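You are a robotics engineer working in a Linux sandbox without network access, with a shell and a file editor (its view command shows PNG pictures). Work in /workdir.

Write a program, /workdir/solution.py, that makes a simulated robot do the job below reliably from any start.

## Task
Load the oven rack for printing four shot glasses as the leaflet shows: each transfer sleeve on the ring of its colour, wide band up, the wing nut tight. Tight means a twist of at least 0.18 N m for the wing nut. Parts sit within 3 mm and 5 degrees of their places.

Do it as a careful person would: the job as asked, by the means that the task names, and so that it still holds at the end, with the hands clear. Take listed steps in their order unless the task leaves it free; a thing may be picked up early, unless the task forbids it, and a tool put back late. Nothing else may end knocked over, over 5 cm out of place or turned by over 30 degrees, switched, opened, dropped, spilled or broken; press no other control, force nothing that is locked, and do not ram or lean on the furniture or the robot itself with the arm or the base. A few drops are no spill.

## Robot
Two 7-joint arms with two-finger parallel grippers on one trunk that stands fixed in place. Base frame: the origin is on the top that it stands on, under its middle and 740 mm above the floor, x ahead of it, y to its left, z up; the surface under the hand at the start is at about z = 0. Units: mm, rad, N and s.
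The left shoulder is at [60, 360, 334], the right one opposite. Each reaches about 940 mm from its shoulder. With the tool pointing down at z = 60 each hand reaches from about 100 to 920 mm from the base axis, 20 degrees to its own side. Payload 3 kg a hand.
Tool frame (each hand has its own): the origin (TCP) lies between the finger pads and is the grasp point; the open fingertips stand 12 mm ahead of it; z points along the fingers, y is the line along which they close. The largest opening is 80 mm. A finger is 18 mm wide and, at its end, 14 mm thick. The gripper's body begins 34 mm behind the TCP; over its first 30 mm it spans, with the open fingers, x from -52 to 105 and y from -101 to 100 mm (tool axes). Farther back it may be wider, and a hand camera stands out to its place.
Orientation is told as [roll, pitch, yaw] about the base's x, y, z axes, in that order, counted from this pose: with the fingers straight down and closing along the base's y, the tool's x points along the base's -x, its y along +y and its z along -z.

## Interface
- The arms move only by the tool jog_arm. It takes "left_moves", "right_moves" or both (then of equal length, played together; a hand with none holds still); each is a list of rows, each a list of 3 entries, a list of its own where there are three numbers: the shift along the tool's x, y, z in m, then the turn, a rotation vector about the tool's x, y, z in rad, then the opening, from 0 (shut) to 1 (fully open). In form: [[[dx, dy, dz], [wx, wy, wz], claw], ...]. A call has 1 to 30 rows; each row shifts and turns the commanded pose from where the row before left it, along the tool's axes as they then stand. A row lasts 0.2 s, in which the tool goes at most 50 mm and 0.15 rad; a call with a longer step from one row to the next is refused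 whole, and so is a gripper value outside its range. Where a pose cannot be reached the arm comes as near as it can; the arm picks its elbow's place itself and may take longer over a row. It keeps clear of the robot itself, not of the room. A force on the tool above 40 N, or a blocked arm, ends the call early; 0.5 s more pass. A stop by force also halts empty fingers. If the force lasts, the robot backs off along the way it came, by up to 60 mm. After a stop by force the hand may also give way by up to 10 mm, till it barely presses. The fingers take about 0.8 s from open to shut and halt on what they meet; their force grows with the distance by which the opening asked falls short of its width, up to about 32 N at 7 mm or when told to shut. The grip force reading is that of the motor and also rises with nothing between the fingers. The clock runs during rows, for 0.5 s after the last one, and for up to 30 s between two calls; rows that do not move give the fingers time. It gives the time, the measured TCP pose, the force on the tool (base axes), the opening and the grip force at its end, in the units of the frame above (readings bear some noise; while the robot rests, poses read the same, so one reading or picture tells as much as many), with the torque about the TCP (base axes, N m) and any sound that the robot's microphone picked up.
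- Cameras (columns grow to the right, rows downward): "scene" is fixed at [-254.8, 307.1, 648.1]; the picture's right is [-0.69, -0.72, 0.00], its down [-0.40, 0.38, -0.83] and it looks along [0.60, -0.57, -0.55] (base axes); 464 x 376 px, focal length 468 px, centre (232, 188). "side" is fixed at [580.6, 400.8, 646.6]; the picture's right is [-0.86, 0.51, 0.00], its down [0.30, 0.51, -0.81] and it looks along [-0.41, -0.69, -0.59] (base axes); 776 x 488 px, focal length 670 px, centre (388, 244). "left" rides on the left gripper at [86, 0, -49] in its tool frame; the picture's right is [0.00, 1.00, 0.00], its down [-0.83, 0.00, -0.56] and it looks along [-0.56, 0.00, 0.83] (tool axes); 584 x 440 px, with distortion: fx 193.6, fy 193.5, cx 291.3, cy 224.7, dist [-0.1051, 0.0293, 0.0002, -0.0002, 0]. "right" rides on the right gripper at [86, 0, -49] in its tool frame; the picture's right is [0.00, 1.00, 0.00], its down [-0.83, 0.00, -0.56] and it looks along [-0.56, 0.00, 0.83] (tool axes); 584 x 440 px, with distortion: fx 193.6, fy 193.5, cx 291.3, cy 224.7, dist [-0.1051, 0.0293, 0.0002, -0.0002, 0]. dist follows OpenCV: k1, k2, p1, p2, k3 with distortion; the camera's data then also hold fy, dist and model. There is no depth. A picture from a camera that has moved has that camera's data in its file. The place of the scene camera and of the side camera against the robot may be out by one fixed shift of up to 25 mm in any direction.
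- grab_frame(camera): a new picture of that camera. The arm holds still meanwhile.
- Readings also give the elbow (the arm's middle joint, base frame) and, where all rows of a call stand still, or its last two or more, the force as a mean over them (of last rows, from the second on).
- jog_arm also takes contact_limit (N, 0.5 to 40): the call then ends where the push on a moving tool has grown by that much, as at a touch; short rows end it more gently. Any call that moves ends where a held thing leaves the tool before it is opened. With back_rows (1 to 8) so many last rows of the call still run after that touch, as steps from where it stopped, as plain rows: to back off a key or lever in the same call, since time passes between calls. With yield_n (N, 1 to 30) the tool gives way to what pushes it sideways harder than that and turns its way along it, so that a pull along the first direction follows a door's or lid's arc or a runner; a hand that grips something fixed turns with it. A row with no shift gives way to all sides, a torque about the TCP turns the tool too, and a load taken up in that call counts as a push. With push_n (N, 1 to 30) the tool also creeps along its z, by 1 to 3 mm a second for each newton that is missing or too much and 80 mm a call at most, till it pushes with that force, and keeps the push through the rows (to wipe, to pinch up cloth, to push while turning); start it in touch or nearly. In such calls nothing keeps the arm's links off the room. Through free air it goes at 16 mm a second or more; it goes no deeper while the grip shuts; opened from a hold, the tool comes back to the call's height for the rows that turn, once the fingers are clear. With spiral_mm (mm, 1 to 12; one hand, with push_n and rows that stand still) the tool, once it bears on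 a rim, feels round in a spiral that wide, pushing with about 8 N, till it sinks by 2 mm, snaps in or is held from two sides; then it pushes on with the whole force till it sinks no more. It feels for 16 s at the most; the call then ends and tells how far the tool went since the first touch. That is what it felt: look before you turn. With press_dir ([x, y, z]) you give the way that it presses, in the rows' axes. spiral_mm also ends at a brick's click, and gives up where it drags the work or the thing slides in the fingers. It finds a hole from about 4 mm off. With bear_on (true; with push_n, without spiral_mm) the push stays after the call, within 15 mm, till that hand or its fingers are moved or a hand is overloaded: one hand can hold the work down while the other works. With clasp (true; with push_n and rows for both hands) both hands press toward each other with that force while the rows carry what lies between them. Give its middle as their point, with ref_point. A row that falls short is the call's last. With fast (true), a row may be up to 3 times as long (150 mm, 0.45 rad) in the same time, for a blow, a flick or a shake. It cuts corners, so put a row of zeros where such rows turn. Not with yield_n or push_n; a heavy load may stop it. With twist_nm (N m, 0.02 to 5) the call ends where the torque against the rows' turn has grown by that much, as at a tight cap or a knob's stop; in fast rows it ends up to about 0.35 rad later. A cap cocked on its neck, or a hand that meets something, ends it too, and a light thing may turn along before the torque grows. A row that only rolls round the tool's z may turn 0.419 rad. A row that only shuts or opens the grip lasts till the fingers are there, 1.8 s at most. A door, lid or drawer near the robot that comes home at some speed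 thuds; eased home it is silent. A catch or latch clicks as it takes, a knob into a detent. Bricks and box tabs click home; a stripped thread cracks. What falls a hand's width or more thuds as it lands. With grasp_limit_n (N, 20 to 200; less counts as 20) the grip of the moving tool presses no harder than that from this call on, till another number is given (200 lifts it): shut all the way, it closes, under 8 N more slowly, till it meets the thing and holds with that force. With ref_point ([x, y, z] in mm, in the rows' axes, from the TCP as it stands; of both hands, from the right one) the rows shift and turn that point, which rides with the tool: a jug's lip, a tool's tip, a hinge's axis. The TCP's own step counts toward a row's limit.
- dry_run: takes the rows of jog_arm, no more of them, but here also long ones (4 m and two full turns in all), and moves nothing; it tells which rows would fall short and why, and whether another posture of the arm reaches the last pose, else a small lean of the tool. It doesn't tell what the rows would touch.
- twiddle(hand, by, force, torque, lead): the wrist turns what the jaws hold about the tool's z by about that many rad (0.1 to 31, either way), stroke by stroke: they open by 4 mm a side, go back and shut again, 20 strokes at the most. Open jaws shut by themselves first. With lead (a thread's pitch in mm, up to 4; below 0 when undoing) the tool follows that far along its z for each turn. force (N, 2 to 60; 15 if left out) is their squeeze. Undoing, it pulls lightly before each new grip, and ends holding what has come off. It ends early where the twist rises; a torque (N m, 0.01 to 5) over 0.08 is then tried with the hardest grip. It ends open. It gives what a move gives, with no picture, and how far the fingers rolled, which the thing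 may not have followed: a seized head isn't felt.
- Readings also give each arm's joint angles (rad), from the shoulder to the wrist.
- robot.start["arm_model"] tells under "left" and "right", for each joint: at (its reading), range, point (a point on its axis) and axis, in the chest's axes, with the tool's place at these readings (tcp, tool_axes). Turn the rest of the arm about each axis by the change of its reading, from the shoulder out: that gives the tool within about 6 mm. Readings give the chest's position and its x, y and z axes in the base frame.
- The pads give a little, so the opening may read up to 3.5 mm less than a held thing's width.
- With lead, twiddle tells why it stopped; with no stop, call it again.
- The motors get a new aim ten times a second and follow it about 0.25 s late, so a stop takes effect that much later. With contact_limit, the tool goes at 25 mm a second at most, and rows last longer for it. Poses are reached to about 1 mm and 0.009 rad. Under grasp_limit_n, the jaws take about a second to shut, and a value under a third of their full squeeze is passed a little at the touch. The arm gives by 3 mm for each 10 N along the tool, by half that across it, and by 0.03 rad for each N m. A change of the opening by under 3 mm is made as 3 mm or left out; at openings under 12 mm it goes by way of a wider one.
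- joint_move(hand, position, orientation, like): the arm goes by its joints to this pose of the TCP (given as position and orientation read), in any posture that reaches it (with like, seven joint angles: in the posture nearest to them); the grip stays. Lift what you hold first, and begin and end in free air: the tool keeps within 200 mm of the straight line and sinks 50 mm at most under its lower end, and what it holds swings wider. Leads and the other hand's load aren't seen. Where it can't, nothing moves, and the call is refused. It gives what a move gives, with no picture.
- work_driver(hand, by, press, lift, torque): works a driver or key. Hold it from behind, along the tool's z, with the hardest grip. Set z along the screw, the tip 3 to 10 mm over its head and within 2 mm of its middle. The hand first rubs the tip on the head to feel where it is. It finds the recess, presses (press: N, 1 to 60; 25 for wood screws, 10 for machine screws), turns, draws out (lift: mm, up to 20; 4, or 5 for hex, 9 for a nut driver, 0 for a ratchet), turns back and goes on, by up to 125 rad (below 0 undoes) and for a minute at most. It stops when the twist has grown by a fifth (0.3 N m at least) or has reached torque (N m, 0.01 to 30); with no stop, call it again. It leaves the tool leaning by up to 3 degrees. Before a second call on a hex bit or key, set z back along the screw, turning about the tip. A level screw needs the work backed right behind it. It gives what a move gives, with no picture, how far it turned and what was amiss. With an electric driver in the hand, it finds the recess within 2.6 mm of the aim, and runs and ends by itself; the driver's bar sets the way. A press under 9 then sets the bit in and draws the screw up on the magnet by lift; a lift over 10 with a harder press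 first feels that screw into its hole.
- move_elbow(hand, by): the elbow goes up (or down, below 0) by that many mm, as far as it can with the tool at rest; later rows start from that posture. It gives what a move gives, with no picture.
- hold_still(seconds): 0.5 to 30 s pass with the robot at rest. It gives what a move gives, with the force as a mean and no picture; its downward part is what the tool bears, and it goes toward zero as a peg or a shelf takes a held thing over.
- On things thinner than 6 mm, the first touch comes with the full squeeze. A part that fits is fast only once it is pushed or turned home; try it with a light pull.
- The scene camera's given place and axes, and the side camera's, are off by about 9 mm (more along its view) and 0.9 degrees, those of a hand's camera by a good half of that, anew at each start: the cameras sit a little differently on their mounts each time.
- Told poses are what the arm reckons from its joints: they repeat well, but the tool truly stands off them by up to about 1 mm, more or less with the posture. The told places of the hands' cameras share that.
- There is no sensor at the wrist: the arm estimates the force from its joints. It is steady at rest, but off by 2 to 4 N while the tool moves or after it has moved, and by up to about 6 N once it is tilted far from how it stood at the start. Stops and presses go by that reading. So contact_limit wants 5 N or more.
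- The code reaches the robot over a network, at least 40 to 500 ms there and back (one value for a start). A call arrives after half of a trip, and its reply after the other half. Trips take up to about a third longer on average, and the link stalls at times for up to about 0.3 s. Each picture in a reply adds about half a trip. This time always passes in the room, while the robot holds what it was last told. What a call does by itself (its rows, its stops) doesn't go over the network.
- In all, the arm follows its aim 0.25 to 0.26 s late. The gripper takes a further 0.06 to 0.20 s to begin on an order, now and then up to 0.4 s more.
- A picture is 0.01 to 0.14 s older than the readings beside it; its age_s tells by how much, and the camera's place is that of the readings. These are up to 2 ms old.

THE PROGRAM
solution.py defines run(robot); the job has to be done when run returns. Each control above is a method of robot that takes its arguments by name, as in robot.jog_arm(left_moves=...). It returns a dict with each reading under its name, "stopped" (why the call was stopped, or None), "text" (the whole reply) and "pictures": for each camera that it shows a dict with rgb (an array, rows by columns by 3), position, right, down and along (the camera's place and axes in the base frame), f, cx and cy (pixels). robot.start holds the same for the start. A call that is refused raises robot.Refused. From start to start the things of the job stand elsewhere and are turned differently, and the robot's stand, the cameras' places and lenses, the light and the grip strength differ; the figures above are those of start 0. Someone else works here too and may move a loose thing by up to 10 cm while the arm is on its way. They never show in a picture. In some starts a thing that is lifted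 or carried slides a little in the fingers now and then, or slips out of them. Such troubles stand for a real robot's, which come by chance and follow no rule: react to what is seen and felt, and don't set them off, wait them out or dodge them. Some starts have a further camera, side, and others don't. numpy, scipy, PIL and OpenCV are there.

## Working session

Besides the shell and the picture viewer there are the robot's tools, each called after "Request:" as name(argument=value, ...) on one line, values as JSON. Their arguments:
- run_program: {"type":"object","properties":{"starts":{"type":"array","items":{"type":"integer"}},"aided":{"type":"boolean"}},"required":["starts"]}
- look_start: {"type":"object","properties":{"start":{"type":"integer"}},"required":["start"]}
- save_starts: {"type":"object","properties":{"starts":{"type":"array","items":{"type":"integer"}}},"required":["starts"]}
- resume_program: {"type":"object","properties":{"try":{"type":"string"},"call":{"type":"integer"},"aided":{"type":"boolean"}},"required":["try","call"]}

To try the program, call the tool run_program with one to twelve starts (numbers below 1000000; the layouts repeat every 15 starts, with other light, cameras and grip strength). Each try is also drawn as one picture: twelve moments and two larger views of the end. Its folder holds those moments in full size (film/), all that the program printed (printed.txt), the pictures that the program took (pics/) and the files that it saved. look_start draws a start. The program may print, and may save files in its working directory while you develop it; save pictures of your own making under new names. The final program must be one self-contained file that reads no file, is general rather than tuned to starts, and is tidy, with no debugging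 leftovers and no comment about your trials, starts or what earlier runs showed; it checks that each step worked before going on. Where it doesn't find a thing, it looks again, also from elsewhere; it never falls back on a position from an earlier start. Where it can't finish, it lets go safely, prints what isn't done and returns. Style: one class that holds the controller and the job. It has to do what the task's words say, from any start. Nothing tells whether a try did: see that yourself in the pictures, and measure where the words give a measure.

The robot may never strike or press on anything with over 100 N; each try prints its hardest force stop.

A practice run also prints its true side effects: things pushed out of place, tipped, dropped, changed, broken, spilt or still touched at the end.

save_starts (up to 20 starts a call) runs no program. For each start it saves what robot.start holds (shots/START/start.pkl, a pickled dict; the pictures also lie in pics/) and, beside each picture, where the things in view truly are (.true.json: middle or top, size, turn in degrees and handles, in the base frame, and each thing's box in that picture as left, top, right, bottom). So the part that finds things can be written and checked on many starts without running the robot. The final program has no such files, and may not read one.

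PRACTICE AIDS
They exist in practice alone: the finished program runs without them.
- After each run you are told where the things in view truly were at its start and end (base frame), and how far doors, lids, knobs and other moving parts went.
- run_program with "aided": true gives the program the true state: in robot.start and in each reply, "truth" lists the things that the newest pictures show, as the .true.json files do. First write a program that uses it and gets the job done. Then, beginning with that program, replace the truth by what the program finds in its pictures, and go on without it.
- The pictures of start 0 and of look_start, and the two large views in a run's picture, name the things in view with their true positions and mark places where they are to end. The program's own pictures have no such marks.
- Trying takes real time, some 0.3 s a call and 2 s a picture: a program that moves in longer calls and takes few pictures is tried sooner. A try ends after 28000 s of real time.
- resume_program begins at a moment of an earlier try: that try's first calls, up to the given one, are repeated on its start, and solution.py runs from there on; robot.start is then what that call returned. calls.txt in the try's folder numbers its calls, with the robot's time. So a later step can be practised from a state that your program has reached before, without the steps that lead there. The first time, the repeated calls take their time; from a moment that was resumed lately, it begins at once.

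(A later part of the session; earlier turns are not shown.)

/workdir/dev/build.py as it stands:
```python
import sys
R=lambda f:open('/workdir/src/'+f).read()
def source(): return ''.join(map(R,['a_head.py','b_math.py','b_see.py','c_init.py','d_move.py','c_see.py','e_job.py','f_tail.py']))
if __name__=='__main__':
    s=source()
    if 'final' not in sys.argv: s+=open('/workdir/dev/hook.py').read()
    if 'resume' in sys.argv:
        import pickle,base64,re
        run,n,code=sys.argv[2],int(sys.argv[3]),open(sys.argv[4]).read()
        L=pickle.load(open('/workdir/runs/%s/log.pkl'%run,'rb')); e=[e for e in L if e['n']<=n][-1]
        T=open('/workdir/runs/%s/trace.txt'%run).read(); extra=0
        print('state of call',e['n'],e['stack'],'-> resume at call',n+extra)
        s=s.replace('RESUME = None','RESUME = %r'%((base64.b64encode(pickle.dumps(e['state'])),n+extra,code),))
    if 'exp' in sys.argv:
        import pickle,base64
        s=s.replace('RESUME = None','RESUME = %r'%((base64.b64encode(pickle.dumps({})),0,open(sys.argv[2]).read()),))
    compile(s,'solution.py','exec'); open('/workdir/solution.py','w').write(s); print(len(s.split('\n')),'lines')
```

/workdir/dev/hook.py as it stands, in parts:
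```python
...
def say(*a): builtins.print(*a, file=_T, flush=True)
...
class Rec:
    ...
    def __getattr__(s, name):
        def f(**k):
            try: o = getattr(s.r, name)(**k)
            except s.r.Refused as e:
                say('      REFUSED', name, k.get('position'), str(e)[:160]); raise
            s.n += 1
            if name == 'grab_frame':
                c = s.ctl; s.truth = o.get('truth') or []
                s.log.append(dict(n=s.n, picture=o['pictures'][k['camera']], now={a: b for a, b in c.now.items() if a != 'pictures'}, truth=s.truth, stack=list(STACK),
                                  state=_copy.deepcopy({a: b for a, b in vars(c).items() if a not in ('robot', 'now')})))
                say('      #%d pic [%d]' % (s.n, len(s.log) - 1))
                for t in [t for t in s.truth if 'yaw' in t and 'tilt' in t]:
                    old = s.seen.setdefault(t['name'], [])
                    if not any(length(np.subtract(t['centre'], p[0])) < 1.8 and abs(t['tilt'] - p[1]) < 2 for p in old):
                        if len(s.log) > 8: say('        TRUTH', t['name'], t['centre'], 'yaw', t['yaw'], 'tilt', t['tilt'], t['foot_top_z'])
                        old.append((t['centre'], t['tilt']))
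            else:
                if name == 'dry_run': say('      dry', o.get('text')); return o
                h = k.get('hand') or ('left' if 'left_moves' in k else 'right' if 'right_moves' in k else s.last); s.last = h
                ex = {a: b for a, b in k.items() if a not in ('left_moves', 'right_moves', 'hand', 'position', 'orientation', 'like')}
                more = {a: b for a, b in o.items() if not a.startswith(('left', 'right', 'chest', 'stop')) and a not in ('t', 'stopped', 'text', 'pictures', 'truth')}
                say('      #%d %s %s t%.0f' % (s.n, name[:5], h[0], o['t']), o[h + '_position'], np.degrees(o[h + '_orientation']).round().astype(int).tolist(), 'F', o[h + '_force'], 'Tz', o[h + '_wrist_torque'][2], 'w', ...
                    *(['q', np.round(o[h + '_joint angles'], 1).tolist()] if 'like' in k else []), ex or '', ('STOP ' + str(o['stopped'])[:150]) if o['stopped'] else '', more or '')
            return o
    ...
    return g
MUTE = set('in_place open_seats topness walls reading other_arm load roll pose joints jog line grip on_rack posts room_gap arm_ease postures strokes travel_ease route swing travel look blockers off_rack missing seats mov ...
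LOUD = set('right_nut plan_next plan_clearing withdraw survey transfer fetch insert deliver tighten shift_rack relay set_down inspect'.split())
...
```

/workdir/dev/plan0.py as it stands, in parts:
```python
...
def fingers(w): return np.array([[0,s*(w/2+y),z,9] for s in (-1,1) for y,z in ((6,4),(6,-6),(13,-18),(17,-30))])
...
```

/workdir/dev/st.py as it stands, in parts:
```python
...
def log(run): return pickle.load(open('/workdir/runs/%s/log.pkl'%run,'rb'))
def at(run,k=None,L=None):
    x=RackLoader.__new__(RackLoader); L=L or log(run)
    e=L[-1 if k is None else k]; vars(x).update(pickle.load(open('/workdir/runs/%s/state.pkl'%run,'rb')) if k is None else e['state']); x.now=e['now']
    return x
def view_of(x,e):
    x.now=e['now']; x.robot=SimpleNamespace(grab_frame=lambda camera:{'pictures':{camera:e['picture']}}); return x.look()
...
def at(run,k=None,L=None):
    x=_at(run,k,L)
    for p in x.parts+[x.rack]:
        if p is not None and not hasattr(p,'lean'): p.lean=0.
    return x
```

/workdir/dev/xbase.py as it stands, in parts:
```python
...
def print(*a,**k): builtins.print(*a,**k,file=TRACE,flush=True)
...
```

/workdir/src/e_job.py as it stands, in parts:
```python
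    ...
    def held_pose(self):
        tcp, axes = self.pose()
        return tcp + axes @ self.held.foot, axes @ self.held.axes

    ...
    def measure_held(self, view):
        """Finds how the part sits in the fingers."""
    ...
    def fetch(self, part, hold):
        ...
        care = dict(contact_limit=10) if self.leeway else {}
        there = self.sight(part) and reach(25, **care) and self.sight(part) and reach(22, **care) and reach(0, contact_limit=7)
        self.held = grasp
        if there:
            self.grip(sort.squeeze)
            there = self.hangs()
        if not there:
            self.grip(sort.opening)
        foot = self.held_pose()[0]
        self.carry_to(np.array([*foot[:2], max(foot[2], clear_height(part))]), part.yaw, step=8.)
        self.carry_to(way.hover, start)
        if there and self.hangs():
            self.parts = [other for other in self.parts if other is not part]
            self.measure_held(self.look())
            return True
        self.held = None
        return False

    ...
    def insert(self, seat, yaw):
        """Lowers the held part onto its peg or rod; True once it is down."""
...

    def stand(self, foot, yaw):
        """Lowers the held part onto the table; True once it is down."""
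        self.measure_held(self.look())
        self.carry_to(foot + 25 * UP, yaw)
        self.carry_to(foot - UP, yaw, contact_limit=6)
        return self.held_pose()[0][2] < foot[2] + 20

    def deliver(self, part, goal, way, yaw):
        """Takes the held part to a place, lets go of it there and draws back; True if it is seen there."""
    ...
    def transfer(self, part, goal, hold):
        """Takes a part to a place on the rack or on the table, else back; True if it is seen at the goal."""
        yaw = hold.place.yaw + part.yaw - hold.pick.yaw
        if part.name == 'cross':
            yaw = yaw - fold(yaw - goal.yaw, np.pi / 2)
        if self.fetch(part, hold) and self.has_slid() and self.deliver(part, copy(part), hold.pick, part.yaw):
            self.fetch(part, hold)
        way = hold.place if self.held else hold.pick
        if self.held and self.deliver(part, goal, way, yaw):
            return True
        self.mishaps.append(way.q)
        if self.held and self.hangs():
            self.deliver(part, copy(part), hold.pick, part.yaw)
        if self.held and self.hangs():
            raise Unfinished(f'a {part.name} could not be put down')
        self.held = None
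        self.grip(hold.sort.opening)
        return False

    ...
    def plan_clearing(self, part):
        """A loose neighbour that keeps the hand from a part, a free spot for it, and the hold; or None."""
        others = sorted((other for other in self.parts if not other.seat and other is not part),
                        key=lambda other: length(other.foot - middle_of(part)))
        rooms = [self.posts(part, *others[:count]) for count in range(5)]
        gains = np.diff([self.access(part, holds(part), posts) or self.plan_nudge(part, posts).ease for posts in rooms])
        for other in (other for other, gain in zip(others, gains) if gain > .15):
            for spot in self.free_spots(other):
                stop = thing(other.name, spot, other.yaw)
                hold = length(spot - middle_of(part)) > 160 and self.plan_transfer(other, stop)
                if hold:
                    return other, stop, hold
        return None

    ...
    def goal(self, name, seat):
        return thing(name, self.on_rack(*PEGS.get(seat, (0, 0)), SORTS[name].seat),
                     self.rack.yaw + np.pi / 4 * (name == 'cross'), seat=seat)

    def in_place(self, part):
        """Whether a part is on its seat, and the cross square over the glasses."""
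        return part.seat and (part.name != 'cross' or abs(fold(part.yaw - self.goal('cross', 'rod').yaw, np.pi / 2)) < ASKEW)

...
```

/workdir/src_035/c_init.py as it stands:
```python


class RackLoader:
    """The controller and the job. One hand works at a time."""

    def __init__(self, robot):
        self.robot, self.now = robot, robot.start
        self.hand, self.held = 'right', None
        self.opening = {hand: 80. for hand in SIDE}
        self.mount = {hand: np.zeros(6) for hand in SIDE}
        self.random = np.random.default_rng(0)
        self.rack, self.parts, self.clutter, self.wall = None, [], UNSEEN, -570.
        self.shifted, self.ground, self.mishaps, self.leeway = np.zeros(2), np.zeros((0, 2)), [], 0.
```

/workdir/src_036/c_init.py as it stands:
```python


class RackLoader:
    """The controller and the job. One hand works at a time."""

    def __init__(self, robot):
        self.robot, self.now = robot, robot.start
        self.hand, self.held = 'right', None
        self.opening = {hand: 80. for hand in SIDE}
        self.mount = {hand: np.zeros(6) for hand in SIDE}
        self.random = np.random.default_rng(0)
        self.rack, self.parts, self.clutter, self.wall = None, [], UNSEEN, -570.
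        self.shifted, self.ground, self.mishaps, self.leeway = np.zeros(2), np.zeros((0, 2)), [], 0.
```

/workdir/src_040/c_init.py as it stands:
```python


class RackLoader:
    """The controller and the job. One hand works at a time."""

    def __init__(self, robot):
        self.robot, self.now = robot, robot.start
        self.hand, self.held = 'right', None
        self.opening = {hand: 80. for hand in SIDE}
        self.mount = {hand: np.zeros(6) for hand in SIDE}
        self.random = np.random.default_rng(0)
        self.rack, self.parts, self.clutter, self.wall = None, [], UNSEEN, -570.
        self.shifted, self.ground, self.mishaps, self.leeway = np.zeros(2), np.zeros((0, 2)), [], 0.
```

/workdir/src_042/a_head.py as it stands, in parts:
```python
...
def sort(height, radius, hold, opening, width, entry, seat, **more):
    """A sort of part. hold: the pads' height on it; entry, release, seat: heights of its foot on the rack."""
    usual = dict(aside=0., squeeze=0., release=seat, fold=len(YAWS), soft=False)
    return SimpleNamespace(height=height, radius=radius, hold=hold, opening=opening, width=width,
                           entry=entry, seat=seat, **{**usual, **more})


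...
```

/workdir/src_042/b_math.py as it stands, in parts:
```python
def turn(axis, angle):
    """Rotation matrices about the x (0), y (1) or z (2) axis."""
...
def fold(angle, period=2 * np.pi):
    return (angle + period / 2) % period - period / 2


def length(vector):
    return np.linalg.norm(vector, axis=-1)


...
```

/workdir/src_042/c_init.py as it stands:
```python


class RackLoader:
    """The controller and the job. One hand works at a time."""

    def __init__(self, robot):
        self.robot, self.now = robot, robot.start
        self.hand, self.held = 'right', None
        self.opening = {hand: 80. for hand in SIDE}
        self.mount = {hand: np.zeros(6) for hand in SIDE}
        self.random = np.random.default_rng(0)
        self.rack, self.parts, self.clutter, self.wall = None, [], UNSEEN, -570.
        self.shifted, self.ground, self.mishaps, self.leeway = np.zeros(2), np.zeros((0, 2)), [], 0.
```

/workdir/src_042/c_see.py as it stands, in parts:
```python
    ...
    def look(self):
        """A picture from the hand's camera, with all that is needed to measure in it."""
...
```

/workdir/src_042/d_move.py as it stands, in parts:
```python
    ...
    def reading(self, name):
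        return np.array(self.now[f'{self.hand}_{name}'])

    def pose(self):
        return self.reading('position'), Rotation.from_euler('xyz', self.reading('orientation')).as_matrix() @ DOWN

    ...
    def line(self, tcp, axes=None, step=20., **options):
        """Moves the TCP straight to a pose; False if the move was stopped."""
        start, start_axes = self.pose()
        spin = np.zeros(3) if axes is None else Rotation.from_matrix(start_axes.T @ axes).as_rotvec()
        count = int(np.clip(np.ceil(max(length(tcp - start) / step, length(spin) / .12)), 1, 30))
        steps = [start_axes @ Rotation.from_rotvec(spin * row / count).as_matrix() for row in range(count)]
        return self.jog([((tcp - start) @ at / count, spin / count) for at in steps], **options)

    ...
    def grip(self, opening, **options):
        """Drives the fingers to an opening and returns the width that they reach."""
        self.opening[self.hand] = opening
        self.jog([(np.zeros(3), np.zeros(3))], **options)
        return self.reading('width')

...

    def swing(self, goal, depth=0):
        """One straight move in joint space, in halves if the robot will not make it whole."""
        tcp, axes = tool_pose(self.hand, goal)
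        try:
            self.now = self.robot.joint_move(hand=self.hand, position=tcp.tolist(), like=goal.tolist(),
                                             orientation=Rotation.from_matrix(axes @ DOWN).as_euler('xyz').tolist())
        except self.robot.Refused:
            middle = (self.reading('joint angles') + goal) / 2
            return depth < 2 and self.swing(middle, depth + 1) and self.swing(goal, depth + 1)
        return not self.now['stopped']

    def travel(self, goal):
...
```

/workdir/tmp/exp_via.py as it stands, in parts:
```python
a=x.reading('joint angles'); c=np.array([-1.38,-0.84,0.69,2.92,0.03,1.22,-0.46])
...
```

```bash
cd /workdir && cat > tmp/t66.py <<'EOF'
import sys,glob,os,re; sys.path.insert(0,'/workdir/dev')
from st import *
rows=[]
for d in sorted(glob.glob('/workdir/runs/0[2-4]*')):
    run=os.path.basename(d)
    if not os.path.exists(d+'/log.pkl') or run<'029': continue
    try: L=log(run)
    except Exception: continue
    prev=None; out=None
    for k,e in enumerate(L):
        s=e['state']; h=s.get('held')
        if h is not None and h.name=='cross' and e['stack'][-1]=='fetch' and not any(p.name=='cross' for p in s['parts']):
            x=at(run,k,L); f0,a0=x.held_pose(); tool=np.degrees(e['now']['right_orientation'])
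            y0=np.degrees(np.arctan2(a0[1,0],a0[0,0])); x.measure_held(view_of(x,e)); f,a=x.held_pose(); y1=np.degrees(np.arctan2(a[1,0],a[0,0]))
            out=[run,(y0-tool[2])%90,tool[1],y1-y0,e['now']['right_width']]
        elif out and h is not None and h.name=='cross' and e['stack'][-1]=='aim':
            x=at(run,k,L); x.measure_held(view_of(x,e)); f,a=x.held_pose(); last=(np.degrees(np.arctan2(a[1,0],a[0,0])),e['now']['right_width'],np.degrees(e['now']['right_orientation'][2]))
        elif out and h is None:
            nxt=L[min(k+1,len(L)-1)]['state']; c=[p for p in nxt['parts'] if p.name=='cross']
            if c and e['stack'][-1]=='deliver':
                rows.append(out+[(last[0]-last[2])%90,last[1],np.degrees(fold(c[0].yaw-np.radians(last[0]),np.pi/2))])
            out=None
            if run.endswith('126') and sum(r[0]==run for r in rows)>6: break
    del L
for r in sorted(rows,key=lambda r:(round(r[1]/7.5)%12,r[2])): print('%-14s rel %5.1f pitch %3.0f turn@grip %5.1f w %.1f | rel@aim %5.1f w %.1f turn@release %5.1f'%tuple(r))
EOF
python tmp/t66.py
```

```text
035_start78    rel   0.1 pitch  34 turn@grip   0.2 w 25.5 | rel@aim   0.3 w 25.5 turn@release  -0.8
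035_start77    rel   0.1 pitch  34 turn@grip  -0.0 w 25.1 | rel@aim   0.0 w 25.1 turn@release  -0.3
035_start79    rel  89.8 pitch  34 turn@grip   0.3 w 25.2 | rel@aim  89.9 w 25.2 turn@release  -0.8
032_start47    rel  89.9 pitch  34 turn@grip  -0.1 w 25.2 | rel@aim  89.3 w 25.2 turn@release  -0.1
034_start62    rel   7.6 pitch  34 turn@grip   0.2 w 25.6 | rel@aim   7.3 w 25.6 turn@release   0.0
033_start56    rel   7.4 pitch  34 turn@grip   0.0 w 25.5 | rel@aim   7.3 w 25.5 turn@release   0.4
034_start57    rel   7.4 pitch  34 turn@grip  -0.2 w 24.7 | rel@aim   7.6 w 24.7 turn@release   0.9
033_start48    rel   7.7 pitch  34 turn@grip  -0.3 w 25.7 | rel@aim   7.0 w 25.7 turn@release   0.1
035_start72    rel   7.4 pitch  34 turn@grip   0.3 w 24.5 | rel@aim   7.6 w 24.5 turn@release   0.4
040_start117   rel   7.7 pitch  34 turn@grip   0.1 w 24.4 | rel@aim   8.0 w 24.4 turn@release  -0.1
032_start42    rel   7.4 pitch  34 turn@grip   0.2 w 24.4 | rel@aim   7.6 w 24.4 turn@release   0.2
033_start56    rel   7.5 pitch  34 turn@grip   0.0 w 25.5 | rel@aim   7.2 w 25.5 turn@release  -0.0
033_start48    rel   7.5 pitch  34 turn@grip  -0.1 w 25.7 | rel@aim   6.7 w 25.7 turn@release  -0.3
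034_start67    rel  15.0 pitch  34 turn@grip   0.6 w 25.5 | rel@aim  21.7 w 24.9 turn@release   4.9
042_start134   rel  14.9 pitch  34 turn@grip  -0.8 w 25.0 | rel@aim  13.8 w 25.0 turn@release  -2.1
040_start119   rel  15.0 pitch  34 turn@grip  -0.5 w 24.9 | rel@aim   8.9 w 24.4 turn@release   0.1
040_start116   rel  22.5 pitch  34 turn@grip   2.9 w 24.5 | rel@aim  25.3 w 24.5 turn@release   0.0
042_start131   rel  22.6 pitch  34 turn@grip   0.1 w 24.9 | rel@aim  22.4 w 24.9 turn@release   0.2
035_start71    rel  22.3 pitch  34 turn@grip   0.7 w 24.8 | rel@aim  24.1 w 24.5 turn@release   0.2
042_start132   rel  30.1 pitch  34 turn@grip   0.0 w 25.6 | rel@aim  30.2 w 25.6 turn@release   0.6
034_start67    rel  37.6 pitch  34 turn@grip  -0.2 w 25.5 | rel@aim  38.0 w 25.5 turn@release  -0.4
033_start41    rel  44.8 pitch  34 turn@grip   0.1 w 24.4 | rel@aim  45.2 w 24.4 turn@release  -0.5
035_start70    rel  45.3 pitch  34 turn@grip  -0.2 w 24.5 | rel@aim  45.2 w 24.5 turn@release  -0.0
040_start115   rel  45.1 pitch  34 turn@grip   0.1 w 24.5 | rel@aim  45.2 w 24.5 turn@release   0.1
033_start50    rel  44.9 pitch  34 turn@grip  -0.7 w 24.7 | rel@aim  44.5 w 24.7 turn@release   0.2
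042_start130   rel  44.9 pitch  34 turn@grip  -0.2 w 24.4 | rel@aim  45.0 w 24.4 turn@release  -0.4
035_start74    rel  52.6 pitch  34 turn@grip   0.3 w 25.3 | rel@aim  52.5 w 25.3 turn@release  -1.0
042_start135   rel  52.5 pitch  34 turn@grip  -0.2 w 25.0 | rel@aim  52.3 w 25.0 turn@release  -1.0
032_start44    rel  52.4 pitch  34 turn@grip  -0.1 w 25.1 | rel@aim  52.3 w 25.1 turn@release  -0.2
034_start59    rel  52.4 pitch  34 turn@grip  -0.1 w 25.0 | rel@aim  51.9 w 25.0 turn@release  -0.3
035_start80    rel  52.5 pitch  34 turn@grip  -0.2 w 25.2 | rel@aim  52.2 w 25.2 turn@release  -0.6
040_start118   rel  52.3 pitch  34 turn@grip   0.2 w 25.2 | rel@aim  52.7 w 25.2 turn@release  -0.8
040_start120   rel  52.5 pitch  34 turn@grip   0.2 w 25.3 | rel@aim  52.5 w 25.2 turn@release   0.1
033_start50    rel  52.5 pitch  34 turn@grip   0.2 w 25.3 | rel@aim  52.3 w 25.3 turn@release  -4.7
033_start53    rel  52.5 pitch  34 turn@grip   0.3 w 25.2 | rel@aim  52.9 w 25.2 turn@release  -1.1
035_start75    rel  52.5 pitch  34 turn@grip   0.2 w 25.2 | rel@aim  52.5 w 25.2 turn@release  -0.4
040_start113   rel  52.4 pitch  34 turn@grip  -0.3 w 25.2 | rel@aim  52.4 w 25.2 turn@release  -0.6
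042_start128   rel  52.5 pitch  34 turn@grip   0.1 w 25.0 | rel@aim  52.2 w 25.0 turn@release   0.1
033_start53    rel  52.6 pitch  34 turn@grip  -0.3 w 24.9 | rel@aim  52.6 w 24.9 turn@release  -1.4
042_start125   rel  52.6 pitch  34 turn@grip  -0.0 w 25.2 | rel@aim  52.1 w 25.2 turn@release  -0.9
034_start65    rel  60.0 pitch  34 turn@grip  -0.1 w 25.5 | rel@aim  60.2 w 25.5 turn@release   0.3
034_start68    rel  59.9 pitch  34 turn@grip  -0.0 w 25.6 | rel@aim  60.3 w 25.6 turn@release   0.7
034_start58    rel  60.1 pitch  34 turn@grip  -0.1 w 25.5 | rel@aim  60.7 w 25.5 turn@release  -0.5
033_start52    rel  60.0 pitch  34 turn@grip  -0.8 w 25.6 | rel@aim  59.4 w 25.6 turn@release   0.2
034_start60    rel  60.1 pitch  34 turn@grip  -0.2 w 25.6 | rel@aim  59.9 w 25.6 turn@release   0.6
042_start129   rel  60.1 pitch  34 turn@grip  -0.4 w 25.6 | rel@aim  60.4 w 25.6 turn@release  -0.5
034_start64    rel  59.9 pitch  34 turn@grip  -0.6 w 25.3 | rel@aim  59.8 w 25.3 turn@release   0.0
035_start69    rel  59.9 pitch  34 turn@grip  -0.0 w 25.5 | rel@aim  60.2 w 25.5 turn@release   0.1
035_start73    rel  59.7 pitch  34 turn@grip  -0.3 w 25.6 | rel@aim  60.0 w 25.6 turn@release  -0.4
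042_start133   rel  60.0 pitch  34 turn@grip   0.1 w 25.6 | rel@aim  60.6 w 25.6 turn@release   0.4
033_start50    rel  59.8 pitch  34 turn@grip  -0.2 w 25.7 | rel@aim  60.2 w 25.7 turn@release   0.3
032_start43    rel  67.6 pitch  34 turn@grip   0.1 w 25.3 | rel@aim  68.1 w 25.3 turn@release  -0.3
040_start122   rel  67.6 pitch  34 turn@grip   4.4 w 25.2 | rel@aim  72.4 w 25.2 turn@release   1.1
040_start112   rel  75.0 pitch  34 turn@grip   0.7 w 24.9 | rel@aim  80.3 w 24.4 turn@release  -0.4
032_start39    rel  75.1 pitch  34 turn@grip   0.8 w 25.2 | rel@aim  76.3 w 24.8 turn@release  -0.3
033_start52    rel  74.9 pitch  34 turn@grip   0.3 w 25.2 | rel@aim  76.5 w 25.2 turn@release   4.0
034_start61    rel  75.0 pitch  34 turn@grip   0.4 w 24.8 | rel@aim  76.9 w 24.8 turn@release   1.4
034_start64    rel  75.1 pitch  34 turn@grip   0.3 w 24.9 | rel@aim  75.8 w 24.9 turn@release   2.7
034_start66    rel  74.8 pitch  34 turn@grip   0.4 w 24.8 | rel@aim  76.7 w 24.8 turn@release   3.2
042_start126   rel  74.9 pitch  34 turn@grip   0.5 w 24.8 | rel@aim  76.2 w 24.8 turn@release   4.9
042_start126   rel  75.0 pitch  34 turn@grip   6.4 w 24.4 | rel@aim  81.4 w 24.4 turn@release  -0.7
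034_start66    rel  75.0 pitch  34 turn@grip   0.5 w 24.8 | rel@aim  77.4 w 24.8 turn@release   2.8
034_start66    rel  74.9 pitch  34 turn@grip   0.4 w 24.8 | rel@aim  77.0 w 24.8 turn@release   1.4
042_start126   rel  74.9 pitch  34 turn@grip   6.2 w 24.4 | rel@aim  81.6 w 24.4 turn@release  -0.2
042_start126   rel  74.8 pitch  34 turn@grip   6.7 w 24.4 | rel@aim  81.7 w 24.4 turn@release  -0.2
042_start127   rel  74.7 pitch  34 turn@grip   0.4 w 24.9 | rel@aim  76.3 w 24.9 turn@release   0.9
032_start40    rel  75.0 pitch  34 turn@grip  -0.2 w 24.8 | rel@aim  75.9 w 24.8 turn@release  -0.3
042_start126   rel  74.8 pitch  34 turn@grip   0.5 w 24.8 | rel@aim  76.1 w 24.8 turn@release   3.6
042_start126   rel  75.1 pitch  34 turn@grip   6.5 w 24.4 | rel@aim  81.7 w 24.4 turn@release  -0.6
040_start114   rel  75.0 pitch  34 turn@grip   5.2 w 24.5 | rel@aim  81.0 w 24.5 turn@release   0.6
033_start51    rel  74.9 pitch  34 turn@grip   5.3 w 24.4 | rel@aim  80.5 w 24.4 turn@release  -0.4
034_start66    rel  75.2 pitch  34 turn@grip   0.4 w 24.8 | rel@aim  82.9 w 24.5 turn@release  -0.6
040_start121   rel  74.8 pitch  34 turn@grip   0.3 w 25.0 | rel@aim  76.5 w 25.0 turn@release   2.0
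042_start126   rel  75.2 pitch  34 turn@grip   6.0 w 24.4 | rel@aim  81.0 w 24.4 turn@release  -0.2
033_start51    rel  82.2 pitch  34 turn@grip  -0.0 w 24.4 | rel@aim  82.8 w 24.4 turn@release  -0.1
034_start63    rel  82.6 pitch  34 turn@grip  -0.1 w 24.4 | rel@aim  82.3 w 24.4 turn@release  -0.5
042_start124   rel  82.4 pitch  34 turn@grip  -0.8 w 24.4 | rel@aim  82.1 w 24.4 turn@release  -0.3
040_start123   rel  82.6 pitch  34 turn@grip  -0.0 w 24.5 | rel@aim  82.5 w 24.5 turn@release  -0.7
032_start45    rel  82.5 pitch  34 turn@grip   0.1 w 24.5 | rel@aim  82.8 w 24.5 turn@release   0.2
```

```bash
cd /workdir && python - <<'EOF'
import sys; sys.path.insert(0,'/workdir/dev'); from sub import sub
sub('e_job.py','''        foot = self.held_pose()[0]
        if down:
            self.grip(sort.opening)
''','''        foot = self.held_pose()[0]
        if down and goal.seat and part.name == 'cross':
            self.square(yaw)
        if down:
            self.grip(sort.opening)
''','''    def stand(self, foot, yaw):
''','''    def square(self, yaw):
        """Turns the seated cross back by as much as it has turned in the fingers."""
        self.measure_held(self.look())
        (tcp, tool), axes = self.pose(), self.held_pose()[1]
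        self.line(tcp, turn(2, fold(yaw - np.arctan2(axes[1, 0], axes[0, 0]))) @ tool)

    def stand(self, foot, yaw):
''','''        if self.held and self.deliver(part, goal, way, yaw):
            return True
''','''        if self.held and self.deliver(part, goal, way, yaw) and (self.in_place(part) or not goal.seat):
            return True
''')
sub('d_move.py','''    def swing(self, goal, depth=0):
        """One straight move in joint space, in halves if the robot will not make it whole."""
''','''    def leg(self, goal, depth=0):
        """One short move by the joints, in halves if the robot will not make it whole."""
''','''            return depth < 2 and self.swing(middle, depth + 1) and self.swing(goal, depth + 1)
        return not self.now['stopped']
''','''            return depth < 2 and self.leg(middle, depth + 1) and self.leg(goal, depth + 1)
        return not self.now['stopped']

    def swing(self, goal):
        """A straight move in joint space, in legs so short that the robot takes no way of its own."""
        start = self.reading('joint angles')
        return all(map(self.leg, np.linspace(start, goal, int(length(goal - start) / 1.2) + 2)[1:]))
''')
s=open('/workdir/dev/hook.py').read()
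s=s.replace("route swing travel","route leg swing travel")
s=s.replace("""            try: o = getattr(s.r, name)(**k)
""","""            cpu = min(time.process_time() - getattr(s, 'cpu0') if 'cpu0' in vars(s) else 0, 30); was = s.ctl.now; t0 = vars(s).get('t0', 0)
            try: o = getattr(s.r, name)(**k)
""").replace("""            s.n += 1
""","""            s.n += 1; s.t0 = o.get('t', t0)
            if name == 'joint_move':
                dq = np.subtract(o[k['hand'] + '_joint angles'], was[k['hand'] + '_joint angles']); extra = o['t'] - t0 - cpu - 1.04 - 1.4 * abs(dq).max(); off = abs(np.subtract(o[k['hand'] + '_joint angles'], k['like'])).max()
                say('      JM extra %.1f cpu %.1f dq %.2f off %.2f' % (extra, cpu, abs(dq).max(), off))
""").replace("""            return o
        return f""","""            s.cpu0 = time.process_time()
            return o
        return f""")
open('/workdir/dev/hook.py','w').write(s)
EOF
cat > tmp/exp_via2.py <<'EOF'
c=np.array([-1.38,-0.84,0.69,2.92,0.03,1.22,-0.46]); a=x.reading('joint angles')
say('ok',x.swing(c)); say('ok',x.swing(a)); say('ok',x.swing(c))
EOF
python dev/build.py resume 042_start131 181 tmp/exp_via2.py; grep -n "#18[0-3] " runs/042_start131/trace.txt | cut -c1-200
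```

```text
state of call 180 ['load_all', 'load_next', 'transfer', 'fetch'] -> resume at call 181
1698 lines
377:      #180 pic [54]
381:      #181 joint r t248 [516.9, -560.9, 231.6] [21, 35, -173] F [0.0, -1.0, -2.3] Tz -0.04 w 40.8 6.1 q [-1.8, -0.4, 1.6, 2.5, 1.9, 0.2, 1.2]   
382:      #182 joint r t250 [473.0, -571.3, 226.6] [9, 32, -128] F [-0.6, 0.7, 0.6] Tz -0.05 w 40.8 5.3 q [-1.7, -0.3, 1.1, 2.5, 1.1, 0.9, 0.8]  STOP stopped (right hand): the arm was blocked (hand on
383:      #183 joint r t252 [516.9, -560.6, 231.3] [21, 35, -173] F [0.2, -1.3, 0.2] Tz 0.16 w 40.8 5.5 q [-1.8, -0.4, 1.6, 2.5, 1.9, 0.2, 1.2]   {'the right wrist leant on something, up to 30 N': '',
```

Request:
resume_program(try="042_start131", call=181)

```text
start 131: the program ran to its end; ended at 262 s after 9 calls; force stops 0; side effects: oven sleeve2 is still touched; picture: runs/044_start131/film.png
truly, at the start (base frame, mm): oven rack middle [293.0, -384.0, 59.0], turned -89.0 degrees; white shot glass middle [130.0, -490.0, 40.0], turned -101.0 degrees; sunrise transfer sleeve middle [366.0, -599.0, 37.0], turned -89.0 degrees; silicone wrap middle [150.0, -267.0, 32.0], turned -106.0 degrees; white shot glass middle [248.0, -513.0, 40.0], turned -80.0 degrees; flower transfer sleeve middle [100.0, -583.0, 37.0], turned -84.0 degrees; silicone wrap middle [234.0, -191.0, 32.0], turned -78.0 degrees; white shot glass middle [341.0, -525.0, 40.0], turned -89.0 degrees; mountain transfer sleeve middle [443.0, -622.0, 37.0], turned -67.0 degrees; silicone wrap middle [305.0, -248.0, 32.0], turned -90.0 degrees; white shot glass middle [430.0, -510.0, 40.0], turned -112.0 degrees; wave transfer sleeve middle [291.0, -603.0, 37.0], turned -37.0 degrees; silicone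 wrap middle [322.0, -174.0, 32.0], turned -85.0 degrees; hold-down cross middle [424.0, -225.0, 8.0], turned -87.0 degrees; wing nut middle [443.0, -449.0, 11.0], turned -36.0 degrees; leaflet middle [585.0, -441.0, 139.0], turned -90.0 degrees
truly, at the end (base frame, mm): oven rack middle [293.0, -384.0, 59.0], turned -89.0 degrees; white shot glass middle [337.0, -426.0, 48.0], turned -115.0 degrees; sunrise transfer sleeve middle [249.0, -341.0, 45.0], turned -125.0 degrees; silicone wrap middle [150.0, -267.0, 32.0], turned -106.0 degrees; white shot glass middle [335.0, -340.0, 48.0], turned -79.0 degrees; flower transfer sleeve middle [100.0, -583.0, 37.0], turned -84.0 degrees; silicone wrap middle [234.0, -191.0, 32.0], turned -78.0 degrees; white shot glass middle [251.0, -428.0, 48.0], turned -163.0 degrees; mountain transfer sleeve middle [180.0, -579.0, 218.0], turned 145.0 degrees; silicone wrap middle [305.0, -248.0, 32.0], turned -90.0 degrees; white shot glass middle [249.0, -341.0, 48.0], turned -171.0 degrees; wave transfer sleeve middle [336.0, -340.0, 45.0], turned -28.0 degrees; silicone wrap middle [322.0, -174.0, 32.0], turned -85.0 degrees; hold-down cross middle [424.0, -225.0, 8.0], turned -87.0 degrees; wing nut middle [443.0, -449.0, 11.0], turned -36.0 degrees; leaflet middle [585.0, -441.0, 139.0], turned -90.0 degrees
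```

```bash
cd /workdir && cut -c1-200 runs/044_start131/trace.txt
```

```text
      JM extra 245.6 cpu 0.0 dq 0.66 off 0.05
      #182 joint r t248 [466.2, -575.9, 231.6] [25, 3, -118] F [2.1, -0.1, -1.0] Tz 0.03 w 40.8 5.7 q [-1.6, -0.5, 1.2, 2.7, 1.2, 0.5, 0.7]   
      JM extra -0.2 cpu 0.0 dq 0.61 off 0.05
      #183 joint r t249 [345.6, -575.9, 226.5] [-3, -4, -69] F [1.2, -0.4, 0.2] Tz 0.13 w 40.8 5.3 q [-1.5, -0.7, 0.9, 2.8, 0.6, 0.8, 0.1]   
      JM extra -0.2 cpu 0.0 dq 0.63 off 0.03
      #184 joint r t251 [183.2, -569.7, 249.3] [-19, 25, -33] F [-0.5, -0.8, -0.5] Tz -0.07 w 40.8 5.8 q [-1.4, -0.9, 0.7, 2.9, 0.1, 1.2, -0.5]   
ok True
      JM extra -0.2 cpu 0.0 dq 0.63 off 0.03
      #185 joint r t253 [345.2, -577.4, 225.3] [-3, -4, -69] F [-2.1, -1.8, 0.1] Tz 0.15 w 40.8 5.5 q [-1.6, -0.7, 1.0, 2.8, 0.7, 0.9, 0.1]   
      JM extra -0.2 cpu 0.0 dq 0.61 off 0.05
      #186 joint r t254 [466.3, -577.1, 229.9] [25, 3, -118] F [-1.6, -0.9, -1.0] Tz 0.23 w 40.8 5.6 q [-1.6, -0.5, 1.3, 2.7, 1.2, 0.5, 0.7]   
      JM extra 0.3 cpu 0.0 dq 0.63 off 0.01
      #187 joint r t257 [516.8, -561.4, 232.9] [21, 35, -173] F [-0.2, -1.5, 0.9] Tz -0.03 w 40.8 5.9 q [-1.8, -0.4, 1.6, 2.5, 1.9, 0.2, 1.2]   
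ok True
      JM extra 0.1 cpu 0.0 dq 0.65 off 0.05
      #188 joint r t259 [466.4, -576.9, 230.6] [25, 3, -117] F [0.7, -0.5, 0.4] Tz 0.04 w 40.8 5.6 q [-1.6, -0.5, 1.2, 2.7, 1.2, 0.5, 0.7]   
      JM extra -0.2 cpu 0.0 dq 0.62 off 0.05
      #189 joint r t260 [345.4, -575.5, 225.8] [-3, -4, -68] F [0.2, -0.9, -0.3] Tz 0.16 w 40.8 5.9 q [-1.5, -0.7, 0.9, 2.8, 0.6, 0.8, 0.1]   
      JM extra -0.2 cpu 0.0 dq 0.63 off 0.04
      #190 joint r t262 [182.8, -568.8, 250.0] [-19, 25, -33] F [-1.5, -1.0, -0.7] Tz -0.02 w 40.8 5.5 q [-1.4, -0.9, 0.7, 2.9, 0.1, 1.2, -0.5]   
ok True
END real 11 s, robot 262 s, 190 calls, 0 pics
```

```bash
cd /workdir && python dev/build.py
```

```text
1698 lines
```

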